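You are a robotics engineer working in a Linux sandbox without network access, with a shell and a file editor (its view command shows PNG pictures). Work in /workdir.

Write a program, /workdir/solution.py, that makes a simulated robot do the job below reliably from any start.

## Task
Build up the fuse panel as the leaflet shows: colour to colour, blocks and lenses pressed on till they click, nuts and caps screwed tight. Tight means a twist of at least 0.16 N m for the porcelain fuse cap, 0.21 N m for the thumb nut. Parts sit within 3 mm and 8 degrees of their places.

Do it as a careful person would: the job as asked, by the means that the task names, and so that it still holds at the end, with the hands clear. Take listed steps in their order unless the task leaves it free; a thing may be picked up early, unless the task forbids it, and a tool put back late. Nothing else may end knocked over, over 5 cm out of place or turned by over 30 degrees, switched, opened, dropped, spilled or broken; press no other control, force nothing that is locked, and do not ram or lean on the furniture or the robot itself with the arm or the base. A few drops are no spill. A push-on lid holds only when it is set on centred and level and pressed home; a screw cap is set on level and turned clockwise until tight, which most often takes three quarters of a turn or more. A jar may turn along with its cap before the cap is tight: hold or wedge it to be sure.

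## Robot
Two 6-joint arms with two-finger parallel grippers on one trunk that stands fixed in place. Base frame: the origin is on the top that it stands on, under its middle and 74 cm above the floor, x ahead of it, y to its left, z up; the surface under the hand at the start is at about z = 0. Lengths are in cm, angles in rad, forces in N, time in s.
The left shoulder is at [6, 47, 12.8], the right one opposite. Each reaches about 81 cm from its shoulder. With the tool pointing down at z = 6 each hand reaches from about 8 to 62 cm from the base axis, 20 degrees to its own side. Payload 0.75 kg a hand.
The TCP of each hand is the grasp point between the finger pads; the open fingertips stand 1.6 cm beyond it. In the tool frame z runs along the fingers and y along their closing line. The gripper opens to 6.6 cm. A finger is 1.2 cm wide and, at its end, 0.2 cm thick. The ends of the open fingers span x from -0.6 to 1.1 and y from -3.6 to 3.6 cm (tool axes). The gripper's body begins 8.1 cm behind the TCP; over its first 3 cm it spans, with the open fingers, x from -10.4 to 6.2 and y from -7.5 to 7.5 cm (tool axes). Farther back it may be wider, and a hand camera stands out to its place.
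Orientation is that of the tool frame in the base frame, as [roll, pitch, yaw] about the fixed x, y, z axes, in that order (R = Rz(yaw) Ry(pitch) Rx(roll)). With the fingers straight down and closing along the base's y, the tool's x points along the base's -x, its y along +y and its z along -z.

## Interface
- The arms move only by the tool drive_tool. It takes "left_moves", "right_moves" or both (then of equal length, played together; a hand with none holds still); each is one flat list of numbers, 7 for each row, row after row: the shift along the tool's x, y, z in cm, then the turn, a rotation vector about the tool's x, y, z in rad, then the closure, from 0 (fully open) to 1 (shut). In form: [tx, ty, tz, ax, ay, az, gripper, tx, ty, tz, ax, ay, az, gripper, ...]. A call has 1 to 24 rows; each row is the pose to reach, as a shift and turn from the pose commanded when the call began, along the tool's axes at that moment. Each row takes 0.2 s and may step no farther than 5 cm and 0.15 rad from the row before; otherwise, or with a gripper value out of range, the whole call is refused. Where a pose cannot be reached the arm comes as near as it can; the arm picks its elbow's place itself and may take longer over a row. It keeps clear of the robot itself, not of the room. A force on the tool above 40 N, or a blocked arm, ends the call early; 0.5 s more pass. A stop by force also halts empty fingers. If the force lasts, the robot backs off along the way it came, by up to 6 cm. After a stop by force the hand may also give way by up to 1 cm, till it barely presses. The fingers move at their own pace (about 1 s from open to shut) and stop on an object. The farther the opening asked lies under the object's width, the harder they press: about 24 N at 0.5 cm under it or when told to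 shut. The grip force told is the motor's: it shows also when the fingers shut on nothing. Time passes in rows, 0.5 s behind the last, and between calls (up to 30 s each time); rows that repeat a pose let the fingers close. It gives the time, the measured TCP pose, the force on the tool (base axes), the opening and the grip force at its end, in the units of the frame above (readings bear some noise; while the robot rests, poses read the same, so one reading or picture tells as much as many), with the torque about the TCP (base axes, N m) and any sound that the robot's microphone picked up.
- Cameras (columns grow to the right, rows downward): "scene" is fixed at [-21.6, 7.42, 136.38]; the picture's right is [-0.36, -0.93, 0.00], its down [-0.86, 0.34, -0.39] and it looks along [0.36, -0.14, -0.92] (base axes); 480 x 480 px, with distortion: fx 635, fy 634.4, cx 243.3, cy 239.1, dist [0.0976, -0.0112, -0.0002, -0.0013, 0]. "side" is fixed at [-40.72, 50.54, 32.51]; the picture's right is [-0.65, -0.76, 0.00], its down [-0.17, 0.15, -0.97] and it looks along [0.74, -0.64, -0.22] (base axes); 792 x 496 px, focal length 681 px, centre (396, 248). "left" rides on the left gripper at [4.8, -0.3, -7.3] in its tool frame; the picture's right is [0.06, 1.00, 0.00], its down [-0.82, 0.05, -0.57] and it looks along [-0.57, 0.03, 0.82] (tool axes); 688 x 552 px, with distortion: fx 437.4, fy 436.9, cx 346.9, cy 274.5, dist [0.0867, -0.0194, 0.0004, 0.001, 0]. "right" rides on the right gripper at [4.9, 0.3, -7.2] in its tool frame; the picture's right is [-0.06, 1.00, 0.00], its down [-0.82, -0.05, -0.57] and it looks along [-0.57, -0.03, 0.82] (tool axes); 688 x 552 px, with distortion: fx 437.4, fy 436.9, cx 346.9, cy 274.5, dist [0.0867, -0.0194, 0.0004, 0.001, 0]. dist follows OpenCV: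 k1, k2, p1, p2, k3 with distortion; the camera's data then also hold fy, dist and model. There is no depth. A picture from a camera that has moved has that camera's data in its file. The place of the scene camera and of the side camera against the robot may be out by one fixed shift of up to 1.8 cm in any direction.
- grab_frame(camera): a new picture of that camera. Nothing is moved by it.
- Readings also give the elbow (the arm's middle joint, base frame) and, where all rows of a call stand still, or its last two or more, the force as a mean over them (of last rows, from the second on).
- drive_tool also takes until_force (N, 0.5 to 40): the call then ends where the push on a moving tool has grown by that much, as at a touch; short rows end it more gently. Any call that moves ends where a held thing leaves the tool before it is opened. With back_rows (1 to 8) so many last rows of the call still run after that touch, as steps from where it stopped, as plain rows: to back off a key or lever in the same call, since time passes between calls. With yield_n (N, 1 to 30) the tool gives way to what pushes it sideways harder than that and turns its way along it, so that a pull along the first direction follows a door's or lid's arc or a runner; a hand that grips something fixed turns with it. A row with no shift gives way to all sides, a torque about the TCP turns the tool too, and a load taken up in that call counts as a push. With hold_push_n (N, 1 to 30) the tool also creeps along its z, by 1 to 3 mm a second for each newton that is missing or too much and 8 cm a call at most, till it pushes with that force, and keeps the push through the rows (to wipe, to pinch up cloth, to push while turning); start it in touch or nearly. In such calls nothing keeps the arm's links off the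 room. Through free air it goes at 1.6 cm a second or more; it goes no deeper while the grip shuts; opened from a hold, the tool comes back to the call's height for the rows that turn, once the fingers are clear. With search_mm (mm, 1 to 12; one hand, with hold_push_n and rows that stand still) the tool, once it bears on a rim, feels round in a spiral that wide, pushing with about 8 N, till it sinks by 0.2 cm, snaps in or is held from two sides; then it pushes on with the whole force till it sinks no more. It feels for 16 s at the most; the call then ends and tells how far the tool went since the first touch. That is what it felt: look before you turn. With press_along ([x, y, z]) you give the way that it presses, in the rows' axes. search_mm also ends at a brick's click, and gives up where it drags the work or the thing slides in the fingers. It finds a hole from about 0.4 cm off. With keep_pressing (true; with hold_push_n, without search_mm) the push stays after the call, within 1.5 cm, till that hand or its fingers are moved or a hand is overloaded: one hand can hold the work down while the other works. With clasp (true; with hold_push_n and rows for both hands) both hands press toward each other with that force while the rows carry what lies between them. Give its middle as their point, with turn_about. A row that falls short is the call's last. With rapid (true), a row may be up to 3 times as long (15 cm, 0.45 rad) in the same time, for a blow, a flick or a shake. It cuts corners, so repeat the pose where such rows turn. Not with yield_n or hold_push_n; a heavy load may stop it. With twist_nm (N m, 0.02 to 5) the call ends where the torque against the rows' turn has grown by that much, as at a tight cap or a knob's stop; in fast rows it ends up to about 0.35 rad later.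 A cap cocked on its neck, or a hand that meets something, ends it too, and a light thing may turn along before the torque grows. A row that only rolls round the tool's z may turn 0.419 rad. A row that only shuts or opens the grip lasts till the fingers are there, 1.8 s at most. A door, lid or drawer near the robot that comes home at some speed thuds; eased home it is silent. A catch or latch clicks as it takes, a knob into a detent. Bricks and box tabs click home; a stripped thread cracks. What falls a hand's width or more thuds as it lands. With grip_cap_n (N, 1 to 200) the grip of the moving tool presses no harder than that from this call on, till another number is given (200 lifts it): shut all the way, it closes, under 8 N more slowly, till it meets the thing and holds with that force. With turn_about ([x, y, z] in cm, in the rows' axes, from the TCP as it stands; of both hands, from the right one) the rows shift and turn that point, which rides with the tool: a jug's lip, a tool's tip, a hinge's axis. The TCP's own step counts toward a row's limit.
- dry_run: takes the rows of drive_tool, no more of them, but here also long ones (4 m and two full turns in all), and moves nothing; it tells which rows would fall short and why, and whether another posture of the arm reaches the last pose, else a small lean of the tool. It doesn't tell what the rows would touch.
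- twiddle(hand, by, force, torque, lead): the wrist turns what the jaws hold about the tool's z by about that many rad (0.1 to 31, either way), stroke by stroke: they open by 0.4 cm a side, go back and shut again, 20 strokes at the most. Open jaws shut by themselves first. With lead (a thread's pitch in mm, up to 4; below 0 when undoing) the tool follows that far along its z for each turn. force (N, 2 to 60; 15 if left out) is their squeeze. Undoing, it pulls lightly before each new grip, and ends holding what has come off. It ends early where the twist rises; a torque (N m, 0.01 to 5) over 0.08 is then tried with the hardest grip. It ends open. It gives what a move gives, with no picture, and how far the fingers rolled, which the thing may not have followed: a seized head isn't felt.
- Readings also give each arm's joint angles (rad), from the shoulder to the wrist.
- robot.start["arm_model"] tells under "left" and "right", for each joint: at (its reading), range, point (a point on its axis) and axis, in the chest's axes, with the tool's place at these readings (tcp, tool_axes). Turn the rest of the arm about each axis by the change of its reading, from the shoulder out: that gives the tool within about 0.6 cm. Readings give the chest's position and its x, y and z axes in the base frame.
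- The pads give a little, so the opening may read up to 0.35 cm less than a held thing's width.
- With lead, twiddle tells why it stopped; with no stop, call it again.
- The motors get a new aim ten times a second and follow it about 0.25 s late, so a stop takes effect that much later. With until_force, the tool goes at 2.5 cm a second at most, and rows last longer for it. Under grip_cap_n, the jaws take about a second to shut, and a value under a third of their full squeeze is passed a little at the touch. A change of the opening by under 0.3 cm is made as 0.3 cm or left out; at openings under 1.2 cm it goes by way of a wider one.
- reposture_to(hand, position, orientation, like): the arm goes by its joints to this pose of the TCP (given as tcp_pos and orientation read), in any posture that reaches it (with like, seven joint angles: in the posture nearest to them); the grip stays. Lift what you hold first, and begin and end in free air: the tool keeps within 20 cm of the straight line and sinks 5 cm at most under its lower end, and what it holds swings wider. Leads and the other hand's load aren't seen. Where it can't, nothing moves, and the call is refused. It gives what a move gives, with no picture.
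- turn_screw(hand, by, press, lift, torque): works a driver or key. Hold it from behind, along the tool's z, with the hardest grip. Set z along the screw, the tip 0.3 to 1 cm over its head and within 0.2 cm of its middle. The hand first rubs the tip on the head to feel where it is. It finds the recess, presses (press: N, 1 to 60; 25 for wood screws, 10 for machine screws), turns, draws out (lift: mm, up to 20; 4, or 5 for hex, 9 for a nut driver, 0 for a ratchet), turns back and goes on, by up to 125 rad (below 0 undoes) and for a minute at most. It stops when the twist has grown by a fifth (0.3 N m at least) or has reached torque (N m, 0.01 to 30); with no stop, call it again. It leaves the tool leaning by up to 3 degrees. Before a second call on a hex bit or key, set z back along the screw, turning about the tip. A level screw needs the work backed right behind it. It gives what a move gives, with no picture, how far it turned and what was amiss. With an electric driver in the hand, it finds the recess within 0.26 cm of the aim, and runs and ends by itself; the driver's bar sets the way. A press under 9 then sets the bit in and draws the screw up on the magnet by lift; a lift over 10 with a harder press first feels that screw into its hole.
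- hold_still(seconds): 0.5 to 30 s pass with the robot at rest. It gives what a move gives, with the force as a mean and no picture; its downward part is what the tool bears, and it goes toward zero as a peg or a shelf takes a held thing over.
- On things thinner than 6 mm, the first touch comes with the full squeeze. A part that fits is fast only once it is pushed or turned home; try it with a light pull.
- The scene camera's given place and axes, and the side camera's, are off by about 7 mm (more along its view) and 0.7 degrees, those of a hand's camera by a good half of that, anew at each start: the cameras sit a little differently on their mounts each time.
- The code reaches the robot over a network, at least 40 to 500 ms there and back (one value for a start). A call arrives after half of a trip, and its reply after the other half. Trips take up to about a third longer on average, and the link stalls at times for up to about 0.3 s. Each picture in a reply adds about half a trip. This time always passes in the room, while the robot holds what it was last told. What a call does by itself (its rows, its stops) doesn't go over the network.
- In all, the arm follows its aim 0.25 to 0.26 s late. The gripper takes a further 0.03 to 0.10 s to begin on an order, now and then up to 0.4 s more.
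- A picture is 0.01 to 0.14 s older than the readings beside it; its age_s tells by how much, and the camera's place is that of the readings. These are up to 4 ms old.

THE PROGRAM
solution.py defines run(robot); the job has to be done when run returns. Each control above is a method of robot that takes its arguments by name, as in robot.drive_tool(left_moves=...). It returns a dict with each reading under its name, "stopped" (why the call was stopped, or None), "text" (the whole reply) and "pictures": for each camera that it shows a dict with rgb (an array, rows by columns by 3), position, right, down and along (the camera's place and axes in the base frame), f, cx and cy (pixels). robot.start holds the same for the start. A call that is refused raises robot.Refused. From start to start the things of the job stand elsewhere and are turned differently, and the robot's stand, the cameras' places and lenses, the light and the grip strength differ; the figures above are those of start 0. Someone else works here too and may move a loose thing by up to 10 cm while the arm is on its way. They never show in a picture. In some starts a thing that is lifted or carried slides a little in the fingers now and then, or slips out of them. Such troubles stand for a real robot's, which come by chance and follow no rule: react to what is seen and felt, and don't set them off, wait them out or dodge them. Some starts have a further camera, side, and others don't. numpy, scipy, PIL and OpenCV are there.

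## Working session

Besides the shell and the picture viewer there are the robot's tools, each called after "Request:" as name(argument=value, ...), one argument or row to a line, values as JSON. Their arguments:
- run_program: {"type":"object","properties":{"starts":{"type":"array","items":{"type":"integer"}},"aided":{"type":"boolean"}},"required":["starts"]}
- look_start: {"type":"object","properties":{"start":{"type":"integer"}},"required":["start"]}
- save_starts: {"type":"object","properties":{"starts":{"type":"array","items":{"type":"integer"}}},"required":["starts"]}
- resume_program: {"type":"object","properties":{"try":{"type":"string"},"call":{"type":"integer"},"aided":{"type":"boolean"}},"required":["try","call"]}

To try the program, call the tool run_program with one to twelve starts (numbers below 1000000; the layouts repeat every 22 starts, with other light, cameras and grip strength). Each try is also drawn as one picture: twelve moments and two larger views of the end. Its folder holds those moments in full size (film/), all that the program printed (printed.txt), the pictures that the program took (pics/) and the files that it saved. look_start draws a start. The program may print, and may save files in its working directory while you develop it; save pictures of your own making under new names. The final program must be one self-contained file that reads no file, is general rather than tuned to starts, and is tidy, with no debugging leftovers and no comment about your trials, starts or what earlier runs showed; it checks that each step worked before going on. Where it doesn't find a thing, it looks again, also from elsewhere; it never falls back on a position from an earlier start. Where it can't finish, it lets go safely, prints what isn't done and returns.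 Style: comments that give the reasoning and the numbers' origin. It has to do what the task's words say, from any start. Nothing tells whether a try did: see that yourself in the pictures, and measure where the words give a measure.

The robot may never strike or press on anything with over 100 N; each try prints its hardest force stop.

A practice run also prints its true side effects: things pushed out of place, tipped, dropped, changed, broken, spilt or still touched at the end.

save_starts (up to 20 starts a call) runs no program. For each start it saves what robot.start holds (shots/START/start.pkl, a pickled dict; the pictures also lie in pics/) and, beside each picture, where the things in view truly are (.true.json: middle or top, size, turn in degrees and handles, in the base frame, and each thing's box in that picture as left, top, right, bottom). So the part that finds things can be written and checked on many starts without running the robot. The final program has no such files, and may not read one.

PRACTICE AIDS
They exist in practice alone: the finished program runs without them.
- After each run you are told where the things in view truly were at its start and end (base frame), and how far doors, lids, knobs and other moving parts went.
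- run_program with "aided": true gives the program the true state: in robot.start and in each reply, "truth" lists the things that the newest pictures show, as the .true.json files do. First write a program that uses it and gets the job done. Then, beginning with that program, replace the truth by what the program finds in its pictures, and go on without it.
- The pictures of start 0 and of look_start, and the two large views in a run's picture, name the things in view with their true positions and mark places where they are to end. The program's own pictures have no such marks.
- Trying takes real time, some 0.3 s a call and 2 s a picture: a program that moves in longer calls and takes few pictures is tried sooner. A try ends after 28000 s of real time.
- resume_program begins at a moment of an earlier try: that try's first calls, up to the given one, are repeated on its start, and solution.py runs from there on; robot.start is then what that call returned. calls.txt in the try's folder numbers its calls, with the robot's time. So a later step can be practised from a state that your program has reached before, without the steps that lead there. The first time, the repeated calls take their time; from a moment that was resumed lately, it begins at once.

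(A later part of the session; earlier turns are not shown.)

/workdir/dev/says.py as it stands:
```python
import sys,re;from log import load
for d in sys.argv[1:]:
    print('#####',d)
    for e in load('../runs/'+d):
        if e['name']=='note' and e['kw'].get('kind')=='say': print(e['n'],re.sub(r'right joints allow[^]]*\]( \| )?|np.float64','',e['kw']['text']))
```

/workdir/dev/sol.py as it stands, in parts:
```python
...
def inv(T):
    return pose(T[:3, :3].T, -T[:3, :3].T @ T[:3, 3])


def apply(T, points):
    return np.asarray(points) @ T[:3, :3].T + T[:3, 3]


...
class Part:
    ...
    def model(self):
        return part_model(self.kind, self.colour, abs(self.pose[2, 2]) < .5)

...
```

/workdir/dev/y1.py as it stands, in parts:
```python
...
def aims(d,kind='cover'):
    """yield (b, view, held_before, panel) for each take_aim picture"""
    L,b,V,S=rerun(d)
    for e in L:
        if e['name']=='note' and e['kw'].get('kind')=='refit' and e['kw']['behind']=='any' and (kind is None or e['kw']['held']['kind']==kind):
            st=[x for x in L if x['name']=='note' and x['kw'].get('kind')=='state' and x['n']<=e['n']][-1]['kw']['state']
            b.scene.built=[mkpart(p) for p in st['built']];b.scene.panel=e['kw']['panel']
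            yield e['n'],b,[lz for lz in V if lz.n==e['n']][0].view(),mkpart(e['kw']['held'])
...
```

View /workdir/v/y1.png

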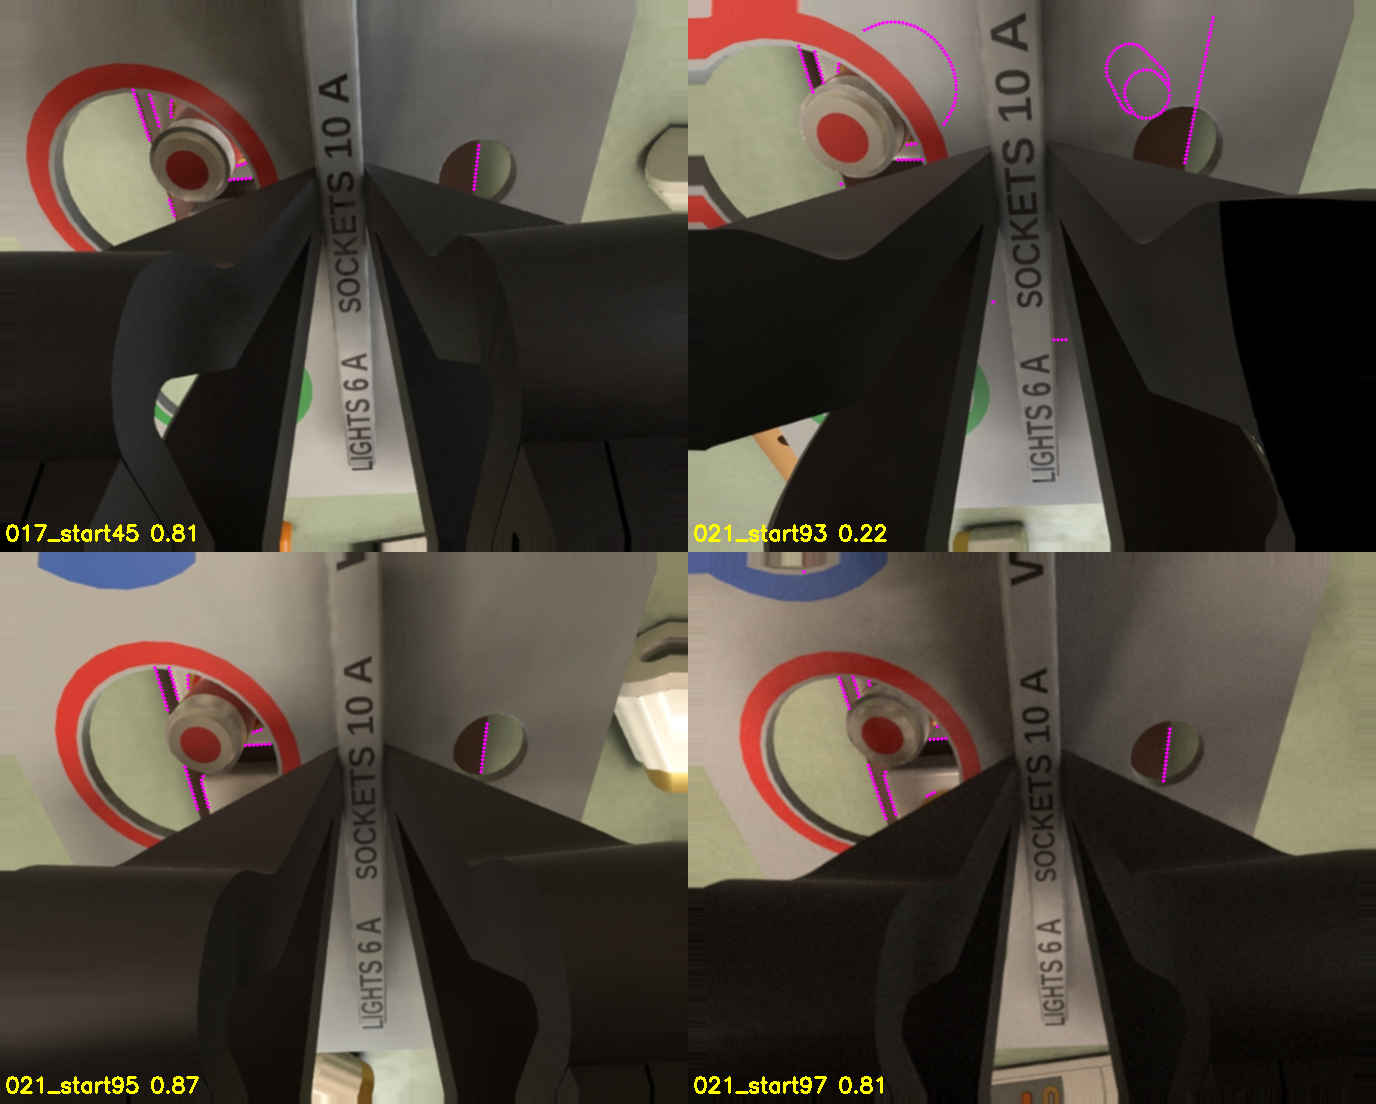

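```bash
cd /workdir/dev; cat > y2.py <<'E'
from y1 import *
for d in sorted(p.split('/')[2] for p in glob.glob('../runs/*/log.pkl') if p.split('/')[2][:3] in('017','018','021')):
    for n,b,v,held in aims(d):
        a=v.arm;print(d,'mount',a.given_mount[:3,3],a.given_mount[:3,2],'f %.0f'%v.f,v.size,'plate depth %.2f'%apply(inv(a.mount)@held.pose,held.model[0].points)[:,2].min(),'left',b.arms['left'].given_mount[:3,3]);break
E
python3 y2.py; sed -n '90,290p' ../keep/020_start95/calls.txt | awk '{printf "%s:%s%s ", $1,$2,($4=="grab_frame"?"*":"")}'; cat ../keep/020_start95/pics/003_right.json
```

```text
017_start45 mount [ 4.87  0.24 -7.29] [-0.57 -0.03  0.82] f 437 (688, 552) plate depth 2.36 left [ 4.74 -0.27 -7.37]
017_start46 mount [ 4.77  0.17 -7.29] [-0.58 -0.04  0.82] f 437 (688, 552) plate depth 2.35 left [ 4.79 -0.23 -7.4 ]
017_start49 mount [ 4.87  0.34 -7.29] [-0.57 -0.03  0.82] f 437 (688, 552) plate depth 2.69 left [ 4.75 -0.33 -7.36]
017_start50 mount [ 4.66  0.17 -7.27] [-0.57 -0.03  0.82] f 437 (688, 552) plate depth 2.57 left [ 4.83 -0.25 -7.38]
017_start52 mount [ 4.86  0.39 -7.28] [-0.57 -0.04  0.82] f 437 (688, 552) plate depth 2.61 left [ 4.75 -0.34 -7.38]
017_start54 mount [ 4.87  0.32 -7.26] [-0.58 -0.03  0.82] f 437 (688, 552) plate depth 2.97 left [ 4.89 -0.32 -7.25]
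017_start55 mount [ 4.88  0.37 -7.3 ] [-0.57 -0.03  0.82] f 437 (688, 552) plate depth 1.41 left [ 4.73 -0.36 -7.35]
017_start58 mount [ 4.9   0.29 -7.27] [-0.58 -0.03  0.82] f 437 (688, 552) plate depth 2.81 left [ 4.74 -0.25 -7.38]
017_start63 mount [ 4.83  0.13 -7.26] [-0.58 -0.04  0.82] f 437 (688, 552) plate depth 2.62 left [ 4.76 -0.25 -7.4 ]
018_start70 mount [ 4.73  0.1  -7.29] [-0.57 -0.03  0.82] f 437 (688, 552) plate depth 2.43 left [ 4.8  -0.23 -7.43]
018_start75 mount [ 4.8   0.4  -7.31] [-0.57 -0.03  0.82] f 437 (688, 552) plate depth 2.62 left [ 4.78 -0.34 -7.37]
018_start78 mount [ 4.67  0.18 -7.29] [-0.57 -0.04  0.82] f 437 (688, 552) plate depth 2.52 left [ 4.81 -0.27 -7.39]
018_start79 mount [ 4.7   0.33 -7.25] [-0.57 -0.04  0.82] f 437 (688, 552) plate depth 2.28 left [ 4.79 -0.31 -7.37]
018_start80 mount [ 4.67  0.32 -7.27] [-0.57 -0.04  0.82] f 437 (688, 552) plate depth 2.16 left [ 4.83 -0.32 -7.38]
018_start81 mount [ 4.73  0.39 -7.27] [-0.58 -0.03  0.82] f 437 (688, 552) plate depth 3.55 left [ 4.79 -0.35 -7.38]
018_start82 mount [ 4.64  0.33 -7.28] [-0.57 -0.04  0.82] f 437 (688, 552) plate depth 1.72 left [ 4.86 -0.31 -7.39]
018_start83 mount [ 4.7   0.17 -7.27] [-0.57 -0.03  0.82] f 437 (688, 552) plate depth 2.57 left [ 4.82 -0.23 -7.38]
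018_start84 mount [ 4.66  0.28 -7.26] [-0.57 -0.04  0.82] f 437 (688, 552) plate depth 2.75 left [ 4.82 -0.29 -7.38]
018_start85 mount [ 4.85  0.23 -7.3 ] [-0.57 -0.03  0.82] f 437 (688, 552) plate depth 2.84 left [ 4.75 -0.25 -7.37]
018_start86 mount [ 4.85  0.36 -7.27] [-0.57 -0.03  0.82] f 437 (688, 552) plate depth 2.48 left [ 4.75 -0.32 -7.4 ]
018_start87 mount [ 4.68  0.24 -7.31] [-0.57 -0.03  0.82] f 437 (688, 552) plate depth 2.00 left [ 4.82 -0.25 -7.37]
021_start93 mount [ 4.87  0.18 -7.25] [-0.58 -0.03  0.82] f 437 (688, 552) plate depth 0.39 left [ 4.76 -0.27 -7.38]
021_start95 mount [ 4.88  0.19 -7.28] [-0.57 -0.03  0.82] f 437 (688, 552) plate depth 2.67 left [ 4.73 -0.25 -7.38]
021_start97 mount [ 4.91  0.2  -7.28] [-0.58 -0.03  0.82] f 437 (688, 552) plate depth 2.72 left [ 4.72 -0.24 -7.41]
90:175.4 91:177.5 92:177.8* 93:182.8 94:187.0 95:187.2* 96:207.6 97:211.4 98:211.7* 99:217.1 100:219.1 101:219.3* 102:222.0 103:223.9 104:225.2 105:226.6 106:228.4 107:228.6* 108:233.5 109:237.3 110:237.6* 111:240.1 112:241.7 113:243.1 114:245.0 115:245.3* 116:248.0 117:249.4 118:249.7* 119:254.6 120:254.9* 121:258.5 122:258.7* 123:261.7 124:263.4 125:265.4 126:267.2 127:267.4* 128:272.4 129:275.6 130:275.9* 131:278.3 132:279.9 133:281.1 134:283.1 135:283.3* 136:288.5 137:288.8* 138:291.4 139:293.2 140:294.6 141:296.0 142:297.7 143:298.0* 144:303.0 145:305.1 146:305.4* 147:309.2 148:310.1 149:314.9 150:317.3 151:320.9 152:321.2* 153:323.8 154:324.0* 155:327.7 156:328.0* 157:331.7 158:332.0* 159:335.7 160:339.3 161:341.1 162:341.4* 163:343.9 164:344.2* 165:347.0 166:347.3* 167:352.9 168:353.1* 169:358.1 170:360.9 171:361.2* 172:364.8 173:366.8 174:367.0* 175:371.5 176:371.8* 177:377.1 178:379.9 179:380.2* 180:384.4 181:384.7* 182:389.1 183:389.4* 184:394.4 185:397.2 186:397.4*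 187:400.3 188:403.4 189:404.8 190:406.2 191:408.1 192:411.6 193:413.1 194:413.4* 195:418.9 196:419.1* 197:424.1 198:426.9 199:427.1* 200:430.9 201:433.4 202:433.6* 203:438.1 204:438.3* 205:443.4 206:446.1 207:446.4* 208:450.7 209:451.0* 210:455.4 211:455.7* 212:460.8 213:463.6 214:463.8* 215:469.0 216:472.8 217:475.9 218:477.3 219:478.6 220:480.4 221:485.4 222:487.2 223:487.4* 224:492.9 225:493.1* 226:498.1 227:500.9 228:501.2* 229:502.9 230:505.4 231:507.4 232:508.7 233:510.3 234:511.6 235:513.0 236:515.0 237:518.5 238:520.1 239:520.3* 240:525.8 241:526.1* 242:531.1 243:533.8 244:534.1* 245:535.9 246:537.3 247:538.7 248:540.1 249:542.4 250:544.3 251:545.8 252:547.1 253:548.5 254:549.9 255:551.3 256:553.3 257:556.8 258:558.3 259:558.5* 260:564.1 261:564.4* 262:569.4 263:572.1 264:572.4* 265:574.2 266:576.6 267:578.6 268:580.0 269:581.4 270:582.8 271:584.8 272:588.2 273:589.8 274:590.0* 275:595.6 276:595.9* 277:600.9 278:603.7 279:604.0* 280:605.8 281:607.1 282:609.4 283:611.5 284:612.9 285:614.3 286:616.3 287:620.3 {"position": [33.73, -54.29, 30.95], "right": [-0.4007, 0.9162, 0.0076], "down": [0.753, 0.3247, 0.5723], "along": [0.5219, 0.235, -0.82], "f": 437.4, "cx": 346.9, "cy": 274.5, "fy": 436.9, "dist": [0.0867, -0.0194, 0.0004, 0.001, 0], "model": "radial", "age_s": 0.105}
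```

```bash
cd /workdir/dev; cat > y3.py <<'E'
import cv2,sys,glob,numpy as np
d=sys.argv[1];ims=[]
for n in sys.argv[3:]:
    f=glob.glob('%s/pics/%03d_*.png'%(d,int(n)))[0];im=cv2.imread(f);cv2.putText(im,f.split('/')[-1][:-4],(5,25),0,.8,(0,255,255),2);ims.append(cv2.resize(im,None,fx=.6,fy=.6,interpolation=cv2.INTER_AREA))
while len(ims)%4: ims.append(0*ims[0])
cv2.imwrite('../v/'+sys.argv[2],np.vstack([np.hstack(ims[i:i+4]) for i in range(0,len(ims),4)]))
E
ls ../keep/020_start95/pics/*.png | xargs -n1 basename | tr '\n' ' '; python3 y3.py ../keep/020_start95 y3.png 143 146 152 176 182 186 194 207 214 223 228 239
```

```text
000_left.png 000_right.png 000_scene.png 000_side.png 003_right.png 006_right.png 010_right.png 013_right.png 015_right.png 018_right.png 022_right.png 025_right.png 027_right.png 030_right.png 033_right.png 035_right.png 038_right.png 040_right.png 043_right.png 045_right.png 048_right.png 050_right.png 053_right.png 055_right.png 058_right.png 060_right.png 066_left.png 068_left.png 071_left.png 073_left.png 076_left.png 078_left.png 081_left.png 083_left.png 086_left.png 088_left.png 091_left.png 093_left.png 095_left.png 098_left.png 100_left.png 102_left.png 105_left.png 107_left.png 109_left.png 112_left.png 115_left.png 119_left.png 123_right.png 127_right.png 133_right.png 137_right.png 142_right.png 146_right.png 148_right.png 150_right.png 156_right.png 160_right.png 165_right.png 167_right.png 174_right.png 177_right.png 184_left.png 186_left.png 189_left.png 191_left.png 195_right.png 197_right.png 200_right.png 202_right.png 205_right.png 209_right.png 211_right.png 214_right.png 216_right.png 219_right.png 222_right.png 231_right.png 233_right.png 236_right.png 240_right.png 242_right.png 245_right.png 247_right.png 249_right.png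 253_right.png 263_right.png 265_right.png 268_right.png 280_right.png 282_right.png 285_right.png 301_right.png 303_right.png 307_right.png 317_right.png 319_right.png 323_right.png Traceback (most recent call last):
  File "/workdir/dev/y3.py", line 4, in <module>
    f=glob.glob('%s/pics/%03d_*.png'%(d,int(n)))[0];im=cv2.imread(f);cv2.putText(im,f.split('/')[-1][:-4],(5,25),0,.8,(0,255,255),2);ims.append(cv2.resize(im,None,fx=.6,fy=.6,interpolation=cv2.INTER_AREA))
      ~~~~~~~~~~~~~~~~~~~~~~~~~~~~~~~~~~~~~~~~~~^^^
IndexError: list index out of range
```

View /workdir/v/y3.png

```text
The path /workdir/v/y3.png does not exist. Please provide a valid path.
```

```bash
cd /workdir/dev; cat > y3.py <<'E'
import cv2,sys,glob,numpy as np
def frames(d):
    calls=[int(l.split()[0]) for l in open(d+'/calls.txt') if 'grab_frame' in l]
    fs=sorted((f for f in glob.glob(d+'/pics/*.png') if '/000_' not in f),key=lambda f:int(f.split('/')[-1].split('_')[0]))
    print(len(calls),len(fs));return dict(zip(calls,fs))
if __name__=='__main__':
    d=sys.argv[1];ims=[];F=frames(d)
    for n in sys.argv[3:]:
        f=F[int(n)];im=cv2.imread(f);cv2.putText(im,n+' '+f.split('/')[-1][:-4],(5,25),0,.8,(0,255,255),2);ims.append(cv2.resize(im,None,fx=.6,fy=.6,interpolation=cv2.INTER_AREA))
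    while len(ims)%4: ims.append(0*ims[0])
    cv2.imwrite('../v/'+sys.argv[2],np.vstack([np.hstack(ims[i:i+4]) for i in range(0,len(ims),4)]))
E
python3 y3.py ../keep/020_start95 y3.png 143 146 152 176 182 186 194 207 214 223 228 239
```

```text
94 94Traceback (most recent call last):
  File "/workdir/dev/y3.py", line 9, in <module>
    f=F[int(n)];im=cv2.imread(f);cv2.putText(im,n+' '+f.split('/')[-1][:-4],(5,25),0,.8,(0,255,255),2);ims.append(cv2.resize(im,None,fx=.6,fy=.6,interpolation=cv2.INTER_AREA))
      ~^^^^^^^^
KeyError: 182
```

View /workdir/v/y3.png

```text
The path /workdir/v/y3.png does not exist. Please provide a valid path.
```

```bash
cd /workdir/dev; python3 y3.py ../keep/020_start95 y3.png 143 146 152 176 179 186 194 199 214 223 228 239
```

```text
94 94
```

View /workdir/v/y3.png

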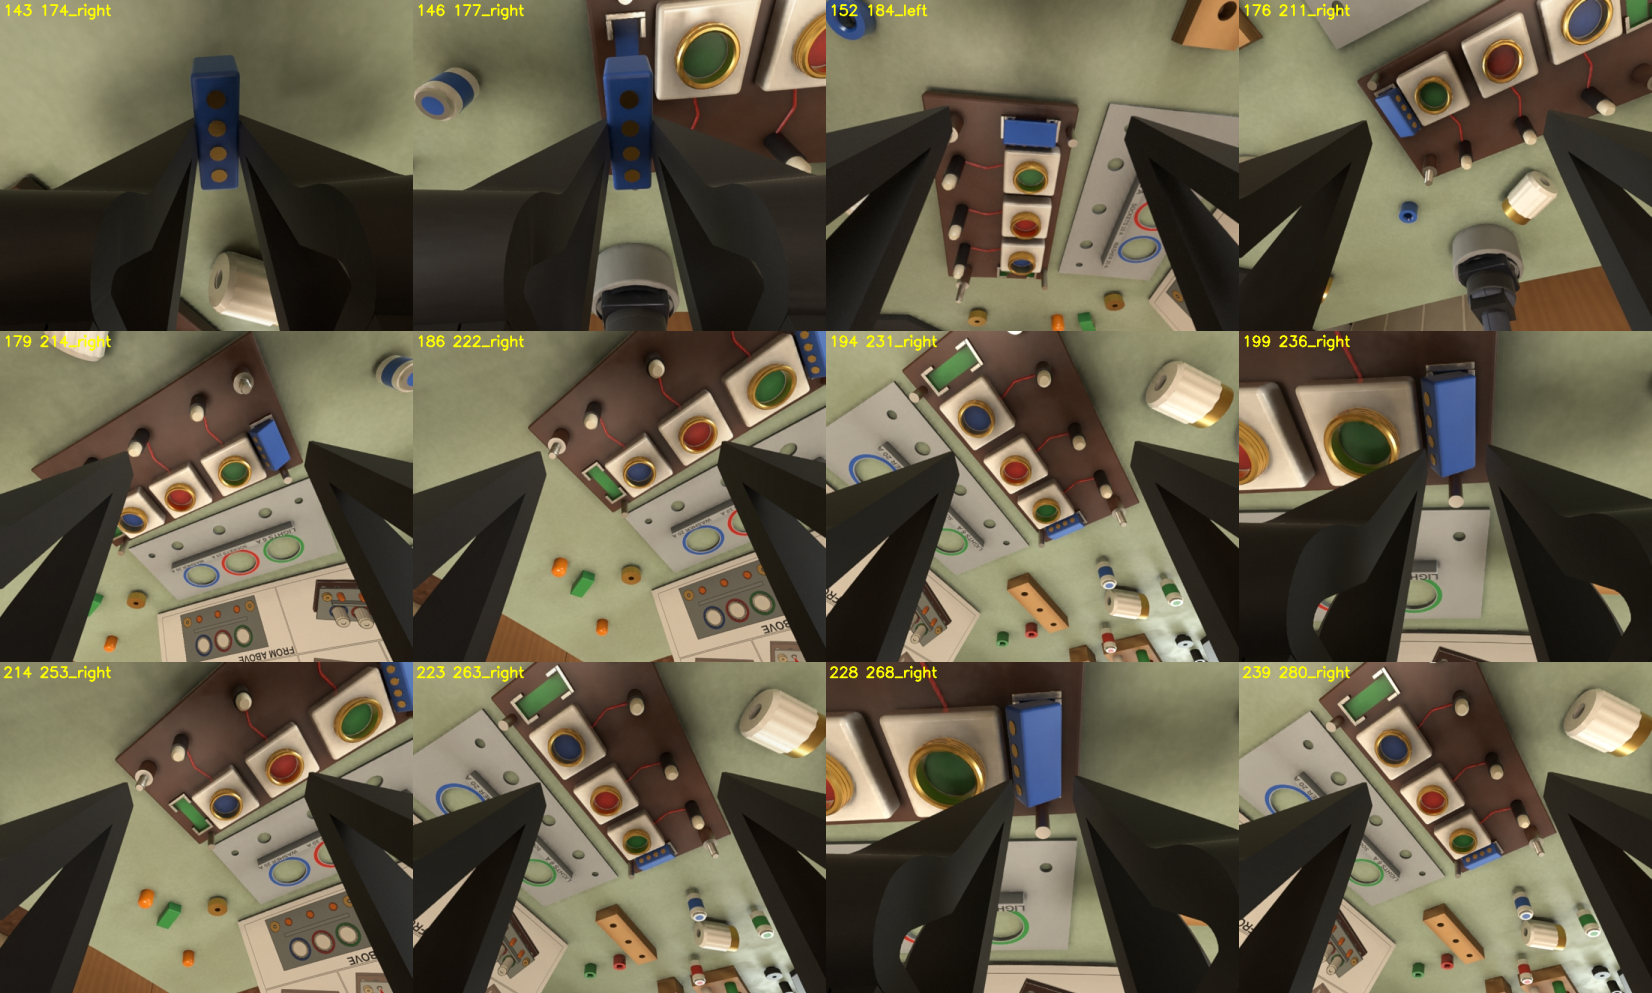

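```bash
cd /workdir/dev; awk '$2>1000' ../keep/020_start97/calls.txt | awk '{printf "%s:%d%s ", $1,$2,($4=="grab_frame"?"*":"")}' | fold -w 4000 | head -c 5000; echo; grep grab ../keep/020_start97/calls.txt | awk '$2>1000{printf "%s:%d ",$1,$2}'; python3 says.py 021_start97 > /tmp/s97.txt; n=$(grep -n "job ('nut'" /tmp/s97.txt | tail -1| cut -d: -f1); sed -n "$n,\$p" /tmp/s97.txt | cut -c1-200 | head -60
```

```text
474:1002 475:1007 476:1011 477:1016 478:1021 479:1025 480:1027 481:1028 482:1033 483:1037 484:1039 485:1041 486:1042 487:1044 488:1045 489:1048 490:1049 491:1051 492:1052 493:1053 494:1054 495:1055 496:1057 497:1059 498:1061 499:1061* 500:1066 501:1069 502:1069* 503:1072 504:1074 505:1075 506:1077 507:1078 508:1079 509:1082 510:1084 511:1084* 512:1088 513:1088* 514:1091 515:1092* 516:1095 517:1096* 518:1101 519:1101* 520:1106 521:1106* 522:1109 523:1110 524:1112 525:1113 526:1115 527:1115* 528:1121 529:1125 530:1129 531:1129* 532:1131 533:1133 534:1135 535:1139 536:1144 537:1147 538:1148 539:1150 540:1154 541:1159 542:1161 543:1163 544:1164 545:1165 546:1167 547:1173 548:1178 549:1181 550:1183 551:1184 552:1189 553:1194 554:1196 555:1197 556:1198 557:1200 558:1207 559:1212 560:1215 561:1217 562:1219 563:1224 564:1228 565:1230 566:1232 567:1233 568:1235 569:1236 570:1244 571:1249 572:1251 573:1253 574:1255 575:1260 576:1265 577:1267 578:1268 579:1269 580:1271 581:1272 582:1279 583:1283 584:1286 585:1288 586:1290 587:1295 588:1300 589:1302 590:1303 591:1304 592:1306 593:1307 594:1315 595:1320 596:1323 597:1325 598:1327 599:1332 600:1336 601:1338 602:1340 603:1341 604:1343 605:1344 606:1351 607:1355 608:1360 609:1365 610:1370 611:1375 612:1378 613:1380 614:1382 615:1387 616:1392 617:1394 618:1395 619:1397 620:1398 621:1406 622:1411 623:1416 624:1420 625:1425 626:1430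 627:1434 628:1435 629:1437 630:1441 631:1446 632:1448 633:1450 634:1458 635:1462 636:1467 637:1472 638:1477 639:1482 640:1487 641:1488 642:1490 643:1495 644:1500 645:1502 646:1503 647:1505 648:1506 649:1513 650:1517 651:1522 652:1527 653:1532 654:1537 655:1541 656:1543 657:1544 658:1549 659:1554 660:1556 661:1557 662:1558 663:1560 664:1567 665:1571 666:1576 667:1581 668:1586 669:1591 670:1596 671:1597 672:1599 673:1603 674:1608 675:1610 676:1612 677:1613 678:1614 679:1621 680:1626 681:1631 682:1636 683:1640 684:1645 685:1649 686:1651 687:1652 688:1657 689:1662 690:1664 691:1665 692:1666 693:1668 694:1669 695:1671 696:1676 697:1679 698:1680 699:1680* 700:1685 701:1685* 702:1689 703:1689* 704:1693 705:1693* 706:1698 707:1701 708:1703 709:1704 710:1710 711:1714 712:1715 713:1716 714:1721 715:1726 716:1728 717:1729 718:1731 719:1732 720:1739 721:1744 722:1748 723:1753 724:1758 725:1763 726:1767 727:1768 728:1770 729:1774 730:1779 731:1781 732:1783 733:1784 734:1785 735:1791 736:1796 737:1801 738:1806 739:1811 740:1815 741:1819 742:1821 743:1823 744:1828 745:1833 746:1835 747:1836 748:1837 749:1839 750:1840 751:1846 752:1850 753:1855 754:1860 755:1865 756:1870 757:1873 758:1875 759:1877 760:1882 761:1887 762:1889 763:1890 764:1892 765:1893 766:1895 767:1902 768:1907 769:1911 770:1916 771:1921 772:1926 773:1930 774:1931 775:1933 776:1937 777:1942 778:1944 779:1945 780:1947 781:1948 782:1949 783:1955 784:1960 785:1965 786:1969 787:1974 788:1979 789:1983 790:1985 791:1986 792:1991 793:1996 794:1998 795:1999 796:2001 797:2008 798:2013 799:2018 800:2023 801:2028 802:2033 803:2037 804:2039 805:2040 806:2045 807:2050 808:2052 809:2053 810:2055 811:2056 812:2057 813:2063 814:2070 815:2075 816:2080 817:2084 818:2089 819:2093 820:2095 821:2097 822:2102 823:2107 824:2109 825:2110 826:2112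 827:2113 828:2120 829:2125 830:2130 831:2135 832:2140 833:2145 834:2149 835:2151 836:2152 837:2157 838:2162 839:2164 840:2165 841:2167 842:2168 843:2174 844:2179 845:2184 846:2190 847:2195 848:2200 849:2204 850:2206 851:2208 852:2212 853:2217 854:2219 855:2220 856:2222 857:2229 858:2234 859:2239 860:2243 861:2250 862:2255 863:2259 864:2261 865:2263 866:2268 867:2273 868:2275 869:2276 870:2277 871:2279 872:2280 873:2288 874:2293 875:2298 876:2303 877:2307 878:2312 879:2316 880:2318 881:2320 882:2325 883:2329 884:2331 885:2333 886:2334 887:2336 888:2337 889:2338 890:2340 891:2345 892:2348 893:2349 894:2350* 895:2354 896:2355* 897:2356 898:2359 899:2361 900:2362 901:2368 902:2371 903:2373 904:2374 905:2379 906:2384 907:2386 908:2387 909:2388 910:2390 911:2391 912:2398 913:2403 914:2408 915:2414 916:24
20 917:2424 918:2428 919:2430 920:2432 921:2437 922:2441 923:2443 924:2445 925:2446 926:2448 927:2449 928:2457 929:2462 930:2467 931:2472 932:2477 933:2483 934:2487 935:2488 936:2490 937:2495 938:2500 939:2502 940:2503 941:2505 942:2506 943:2513 944:2518 945:2525 946:2530 947:2535 948:2539 949:2543 950:2545 951:2547 952:2552 953:2557 954:2559 955:2560 956:2561 957:2563 958:2564 959:2571 960:2575 961:2580 962:2585 963:2590 964:2596 965:2600 966:2601 967:2603 968:2607 969:2612 970:2614 971:2616 972:2617 973:2618 974:2625 975:2630 976:2635 977:2642 978:2646 979:2652 980:2655 981:2657 982:2659 983:2664 984:2669 985:2671 986:2672 987:2674 988:2675 989:2676 990:2682 991:2687 992:2692 993:2697 994:2703 995:2708 996:2711 997:2713 998:2715 999:2720 1000:2725 1001:2727 1002:2728 1003:2730 1004:2731 1005:2732 1006:2741 1007:2746 1008:2750 1009:2755 1010:2761 1011:2766 1012:2769 1013:2771 1014:2772 1015:2777 1016:2782 1017:2784 1018:2786 1019:2787 1020:2795 1021:2800 1022:2804 1023:2809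 1024:2814
499:1061 502:1069 511:1084 513:1088 515:1092 517:1096 519:1101 521:1106 527:1115 531:1129 699:1680 701:1685 703:1689 705:1693 894:2350 896:2355 1086:3026 1088:3031 1278:3694 1280:3699 1473:4375 1475:4380 492 @@ job ('nut', 'brass') call 492 t 1052.8
492  choose brass nut cost 0.0 right tilt 0 None
495  inspect right brass nut [ 31.6  -49.23   0.85] 0.92 -> (array([-0.11,  0.03,  0.03]), '0.98 up 1.0 top 0.0')
500  refit [ 0.4  -0.    1.97] [-1.77 -0.66  0.16] 0.77 w 2.86
500  picked brass nut True
500 @@ install ('nut', 'brass') call 500 t 1069.5
504  refit [ 0.39 -0.    2.  ] [-0.12  0.31 -0.  ] 0.72 w 2.86
504  aim [ 0.22  0.77  0.69 -0.04 -0.04  0.04] 0.87 170
505    slide 0.30 {'until_force': 12} part [10.75 -4.24  6.19] tilt 0.3 q6 -2.386 F [0.0, 1.6, -1.6] tw 0.021 w 2.86/33 
508    settle 0.05  part [10.79 -4.19  6.17] tilt 0.2 q6 -2.382 F [0.8, 3.2, -0.8] tw 0.079 w 2.86/32 
509    slide 0.20 {'until_force': 8} part [10.89 -4.22  5.08] tilt 0.4 q6 -2.386 F [-0.7, 0.2, 2.2] tw -0.032 w 2.69/32 
512    stroke part [10.84 -4.2   4.93] tilt 0.6 q6 2.819 F [0.0, -2.0, 3.1] tw -0.003 w 2.69/32  
520    hold tips [10.92 -3.98  4.85] tilt 0.4 q6 -2.827 F [-0.7, 0.7, 0.9] tw 0.033 w 2.79/32 
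523    stroke tips [10.77 -4.07  4.67] tilt 1.0 q6 2.812 F [-0.7, -1.7, 2.4] tw 0.039 w 2.69/32  
530    hold tips [10.98 -3.82  4.77] tilt 0.4 q6 -2.820 F [-0.2, 2.6, 0.9] tw 0.055 w 2.69/32 
533    stroke tips [10.7  -3.85  4.61] tilt 0.3 q6 2.834 F [-1.8, -4.5, 8.9] tw -0.033 w 2.69/32  
539    hold tips [10.95 -3.83  4.67] tilt 0.5 q6 -2.819 F [-1.7, 3.0, -0.3] tw -0.011 w 2.79/32 
542    stroke tips [10.68 -3.85  4.52] tilt 0.5 q6 2.817 F [-2.0, -4.6, 5.8] tw 0.065 w 2.69/32  
551    hold tips [11.   -3.72  4.73] tilt 0.6 q6 -2.826 F [-1.0, 0.4, -0.3] tw 0.010 w 2.69/32 
554    stroke tips [10.65 -3.74  4.56] tilt 0.4 q6 2.826 F [-0.1, -1.0, 6.4] tw 0.028 w 2.69/32  
563    hold tips [10.97 -3.85  4.84] tilt 0.2 q6 -2.827 F [0.0, -0.9, 0.1] tw 0.011 w 2.82/32 
566    stroke tips [10.73 -3.9   4.69] tilt 0.4 q6 2.819 F [1.1, 0.5, 5.6] tw 0.046 w 2.69/32  
575    hold tips [11.02 -3.69  4.72] tilt 0.4 q6 -2.827 F [-0.6, -2.0, 0.2] tw 0.058 w 2.69/32 
582    stroke tips [10.5  -3.79  4.51] tilt 0.4 q6 2.543 F [0.3, 1.6, 1.2] tw -0.087 w 2.69/32 STOP 7 torque grew by the amount asked 
588    hold tips [10.48 -4.34  4.73] tilt 0.3 q6 1.318 F [0.4, 1.6, 2.1] tw -0.014 w 2.89/32 
602    tighten False 0.26 0.26 0.24 0.27 0.20 0.14 0.19 0.09 0.16 0.08 0.07 -0.02 0.01 -0.06 0.09 tips [10.4  -4.2   4.71] tilt 0.0 q6 1.665 F [0.3, -0.3, 1.9] tw 0.088 w 2.72/32 
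610    hold tips [11.   -3.86  4.86] tilt 0.1 q6 -2.820 F [-1.1, 0.9, 0.8] tw 0.031 w 2.82/32 
611    stroke tips [10.99 -3.89  4.85] tilt 0.1 q6 -2.801 F [0.4, 1.7, 0.9] tw -0.110 w 2.82/32 STOP 3 torque grew by the amount asked 
615    tighten True 0.47 0.21 0.33 0.47 0.46 tips [11.01 -3.88  4.85] tilt 0.3 q6 -2.735 F [1.6, 2.4, 0.8] tw 0.461 w 2.86/32 
617  fasten nut False -> True
619  seated nut [ 0.02 -0.09 -0.02] tilt 0.2 q 0.69 True truth ('',)
619 @@ job ('lens', 'orange') call 619 t 1380.6
619  choose orange lens cost 0.0 right tilt 0 None
622  inspect right orange lens [ 23.73 -48.24   1.  ] 0.82 -> (array([0.02, 0.07, 0.02]), '0.81 up 1.0 top 0.0')
628  refit [ 0.55 -0.    2.11] [ 0.13 -0.46  0.33] 0.77 w 1.94
628  picked orange lens True
628 @@ install ('lens', 'orange') call 628 t 1399.9
631  refit [ 0.56 -0.    2.1 ] [ 0.11 -0.11  0.13] 0.74 w 1.94
631  aim [-0.61 -0.83  0.27 -0.07  0.17  0.28] 0.87 204
632    slide 0.30 {'until_force': 12} part [-6.34 -4.06  5.77] tilt 0.5 q6 -1.648 F [-2.0, -1.2, 0.6] tw 0.039 w 1.94/32 
637    settle 0.05  part [-6.54 -4.3   5.76] tilt 0.5 q6 -1.637 F [0.7, 1.4, 0.7] tw -0.019 w 1.94/32 
638    slide 0.20 {'until_force': 8} part [-6.51 -4.3   4.59] tilt 0.2 q6 -1.641 F [1.1, -0.1, 1.9] tw 0.030 w 1.94/32 
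639    press 10.00 1.20  part [-6.55 -4.33  4.48] tilt 0.5 q6 -1.641 F [-0.7, -0.5, 9.6] tw 0.010 w 1.94/32 heard: snap
640    press 1.50 1.00  part [-6.54 -4.33  4.48] tilt 0.5 q6 -1.641 F [-0.4, -1.0, 3.7] tw 0.009 w 1.94/32 
641    set_opening 3.48  tips [-5.93 -4.39  4.77] tilt 0.6 q6 -1.642 F [-1.5, -1.2, 2.2] tw 0.029 w 3.43/0 
642    slide 0.30  tips [-5.79 -4.22  8.96] tilt 0.9 q6 -1.642 F [-0.1, 1.2, -0.9] tw -0.030 w 3.43/0 
642  fasten lens False -> True
644  seated lens [-0.04 -0.15  0.04] tilt 0.2 q 0.82 True truth ('',)
644 @@ job ('lens', 'orange') call 644 t 1430.8
644  choose orange lens cost 0.1 right tilt 0 None
647  inspect right orange lens [ 47.1  -44.05   1.  ] 0.83 -> (array([-0.09, -0.04,  0.01]), '0.85 up 1.0 top 0.0')
652  refit [ 0.26 -0.    2.22] [-0.33 -0.75  1.13] 0.77 w 2.01
652  picked orange lens True
652 @@ install ('lens', 'orange') call 652 t 1448.2
654  refit [ 0.27 -0.01  2.21] [ 0.09 -0.16  0.08] 0.69 w 2.01
654  aim [ 0.72  0.17  0.04 -0.08 -0.12  0.17] 0.84 166
655    slide 0.30 {'until_force': 12} part [-0.   -4.25  5.94] tilt 0.2 q6 0.124 F [-0.7, 0.5, -0.1] tw -0.030 w 2.01/32 
655    settle 0.05  part [-0.   -4.25  5.94] tilt 0.2 q6 0.124 F [-0.7, 0.5, -0.1] tw -0.030 w 2.01/32 
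656    slide 0.20 {'until_force': 8} part [-0.   -4.29  4.56] tilt 0.1 q6 0.127 F [-0.4, -0.6, 4.3] tw 0.018 w 2.01/32 
657    press 10.00 1.20  part [-0.   -4.37  4.54] tilt 0.4 q6 0.127 F [-1.8, -1.1, 12.7] tw -0.006 w 2.01/32 
```

```bash
cd /workdir; ls; ls dev keep states | head -150; wc -l src/*
```

```text
dev
keep
pics
runs
shots
solution.py
src
src_014
src_015
src_017
src_017pre
src_018
src_020
start0
states
v
dev:
a1.py
a2.py
a3.py
a4.py
a5.py
a6.py
a7.py
b1.py
b2.py
ba.py
ba2.py
build.py
c1.py
c2.py
c3.py
c4.py
c5.py
c6.py
c7.py
c8.py
d1.py
d2.py
d3.py
d4.py
data.py
e1.py
e19.py
e20.py
e21.py
e40.py
e41.py
e42.py
e50.py
e51.py
e52.py
e53.py
e54.py
ed.py
exp1.py
exp2.py
exp3.py
exp4.py
exp5.py
exp5b.py
exp6.py
exp7.py
exp8.py
exp9.py
f1.py
f2.py
f3.py
f4.py
f5.py
f6.py
f7.py
g.pkl
g1.py
g10.py
g2.pkl
g2.py
g3.py
g4.py
g5.py
g6.py
g7.py
g8.py
g9.py
geo.py
h1.py
i1.py
i2.py
i3.py
i4.py
i5.py
i6.py
i7.py
j1.py
k1.py
k2.py
k3.py
k4.py
k5.py
k6.py
kin.py
log.py
m1.py
m2.py
m3.py
m4.py
m5.py
m6.py
m7.py
m8.py
m9.py
mk.sh
mont.py
n1.py
n2.py
n3.py
n4.py
n5.py
o1.py
o2.py
obs.pkl
parts.pkl
rg1.py
rg2.py
rg3.py
rg4.py
rg5.py
rg6.py
rp.py
says.py
sol.py
sol_old.py
st1.py
st2.py
st3.py
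st4.py
st5.py
state.py
sv1.py
sv2.py
t19.py
vis0.py
y1.py
y2.py
y3.py
z1.py
z2.py
z3.py
z4.py
z5.py
z6.py
z7.py
z8.py
z9.py

keep:
020_start93
020_start95
020_start97

states:
1000.3_42.55_-17.36.pkl
1002.5_31.95_-12.83.pkl
1005.2_14.60_2.75.pkl
1009.1_26.59_-19.05.pkl
1010.6_22.55_-10.12.pkl
    15 src/s0_about.py
   170 src/s1_geometry.py
   159 src/s2_models.py
   334 src/s3_vision.py
   232 src/s4_arm.py
   255 src/s5_parts.py
   152 src/s6_scene.py
   346 src/s7_motion.py
   347 src/s8_handling.py
   468 src/s9_building.py
    23 src/s9z_run.py
  2501 total
```

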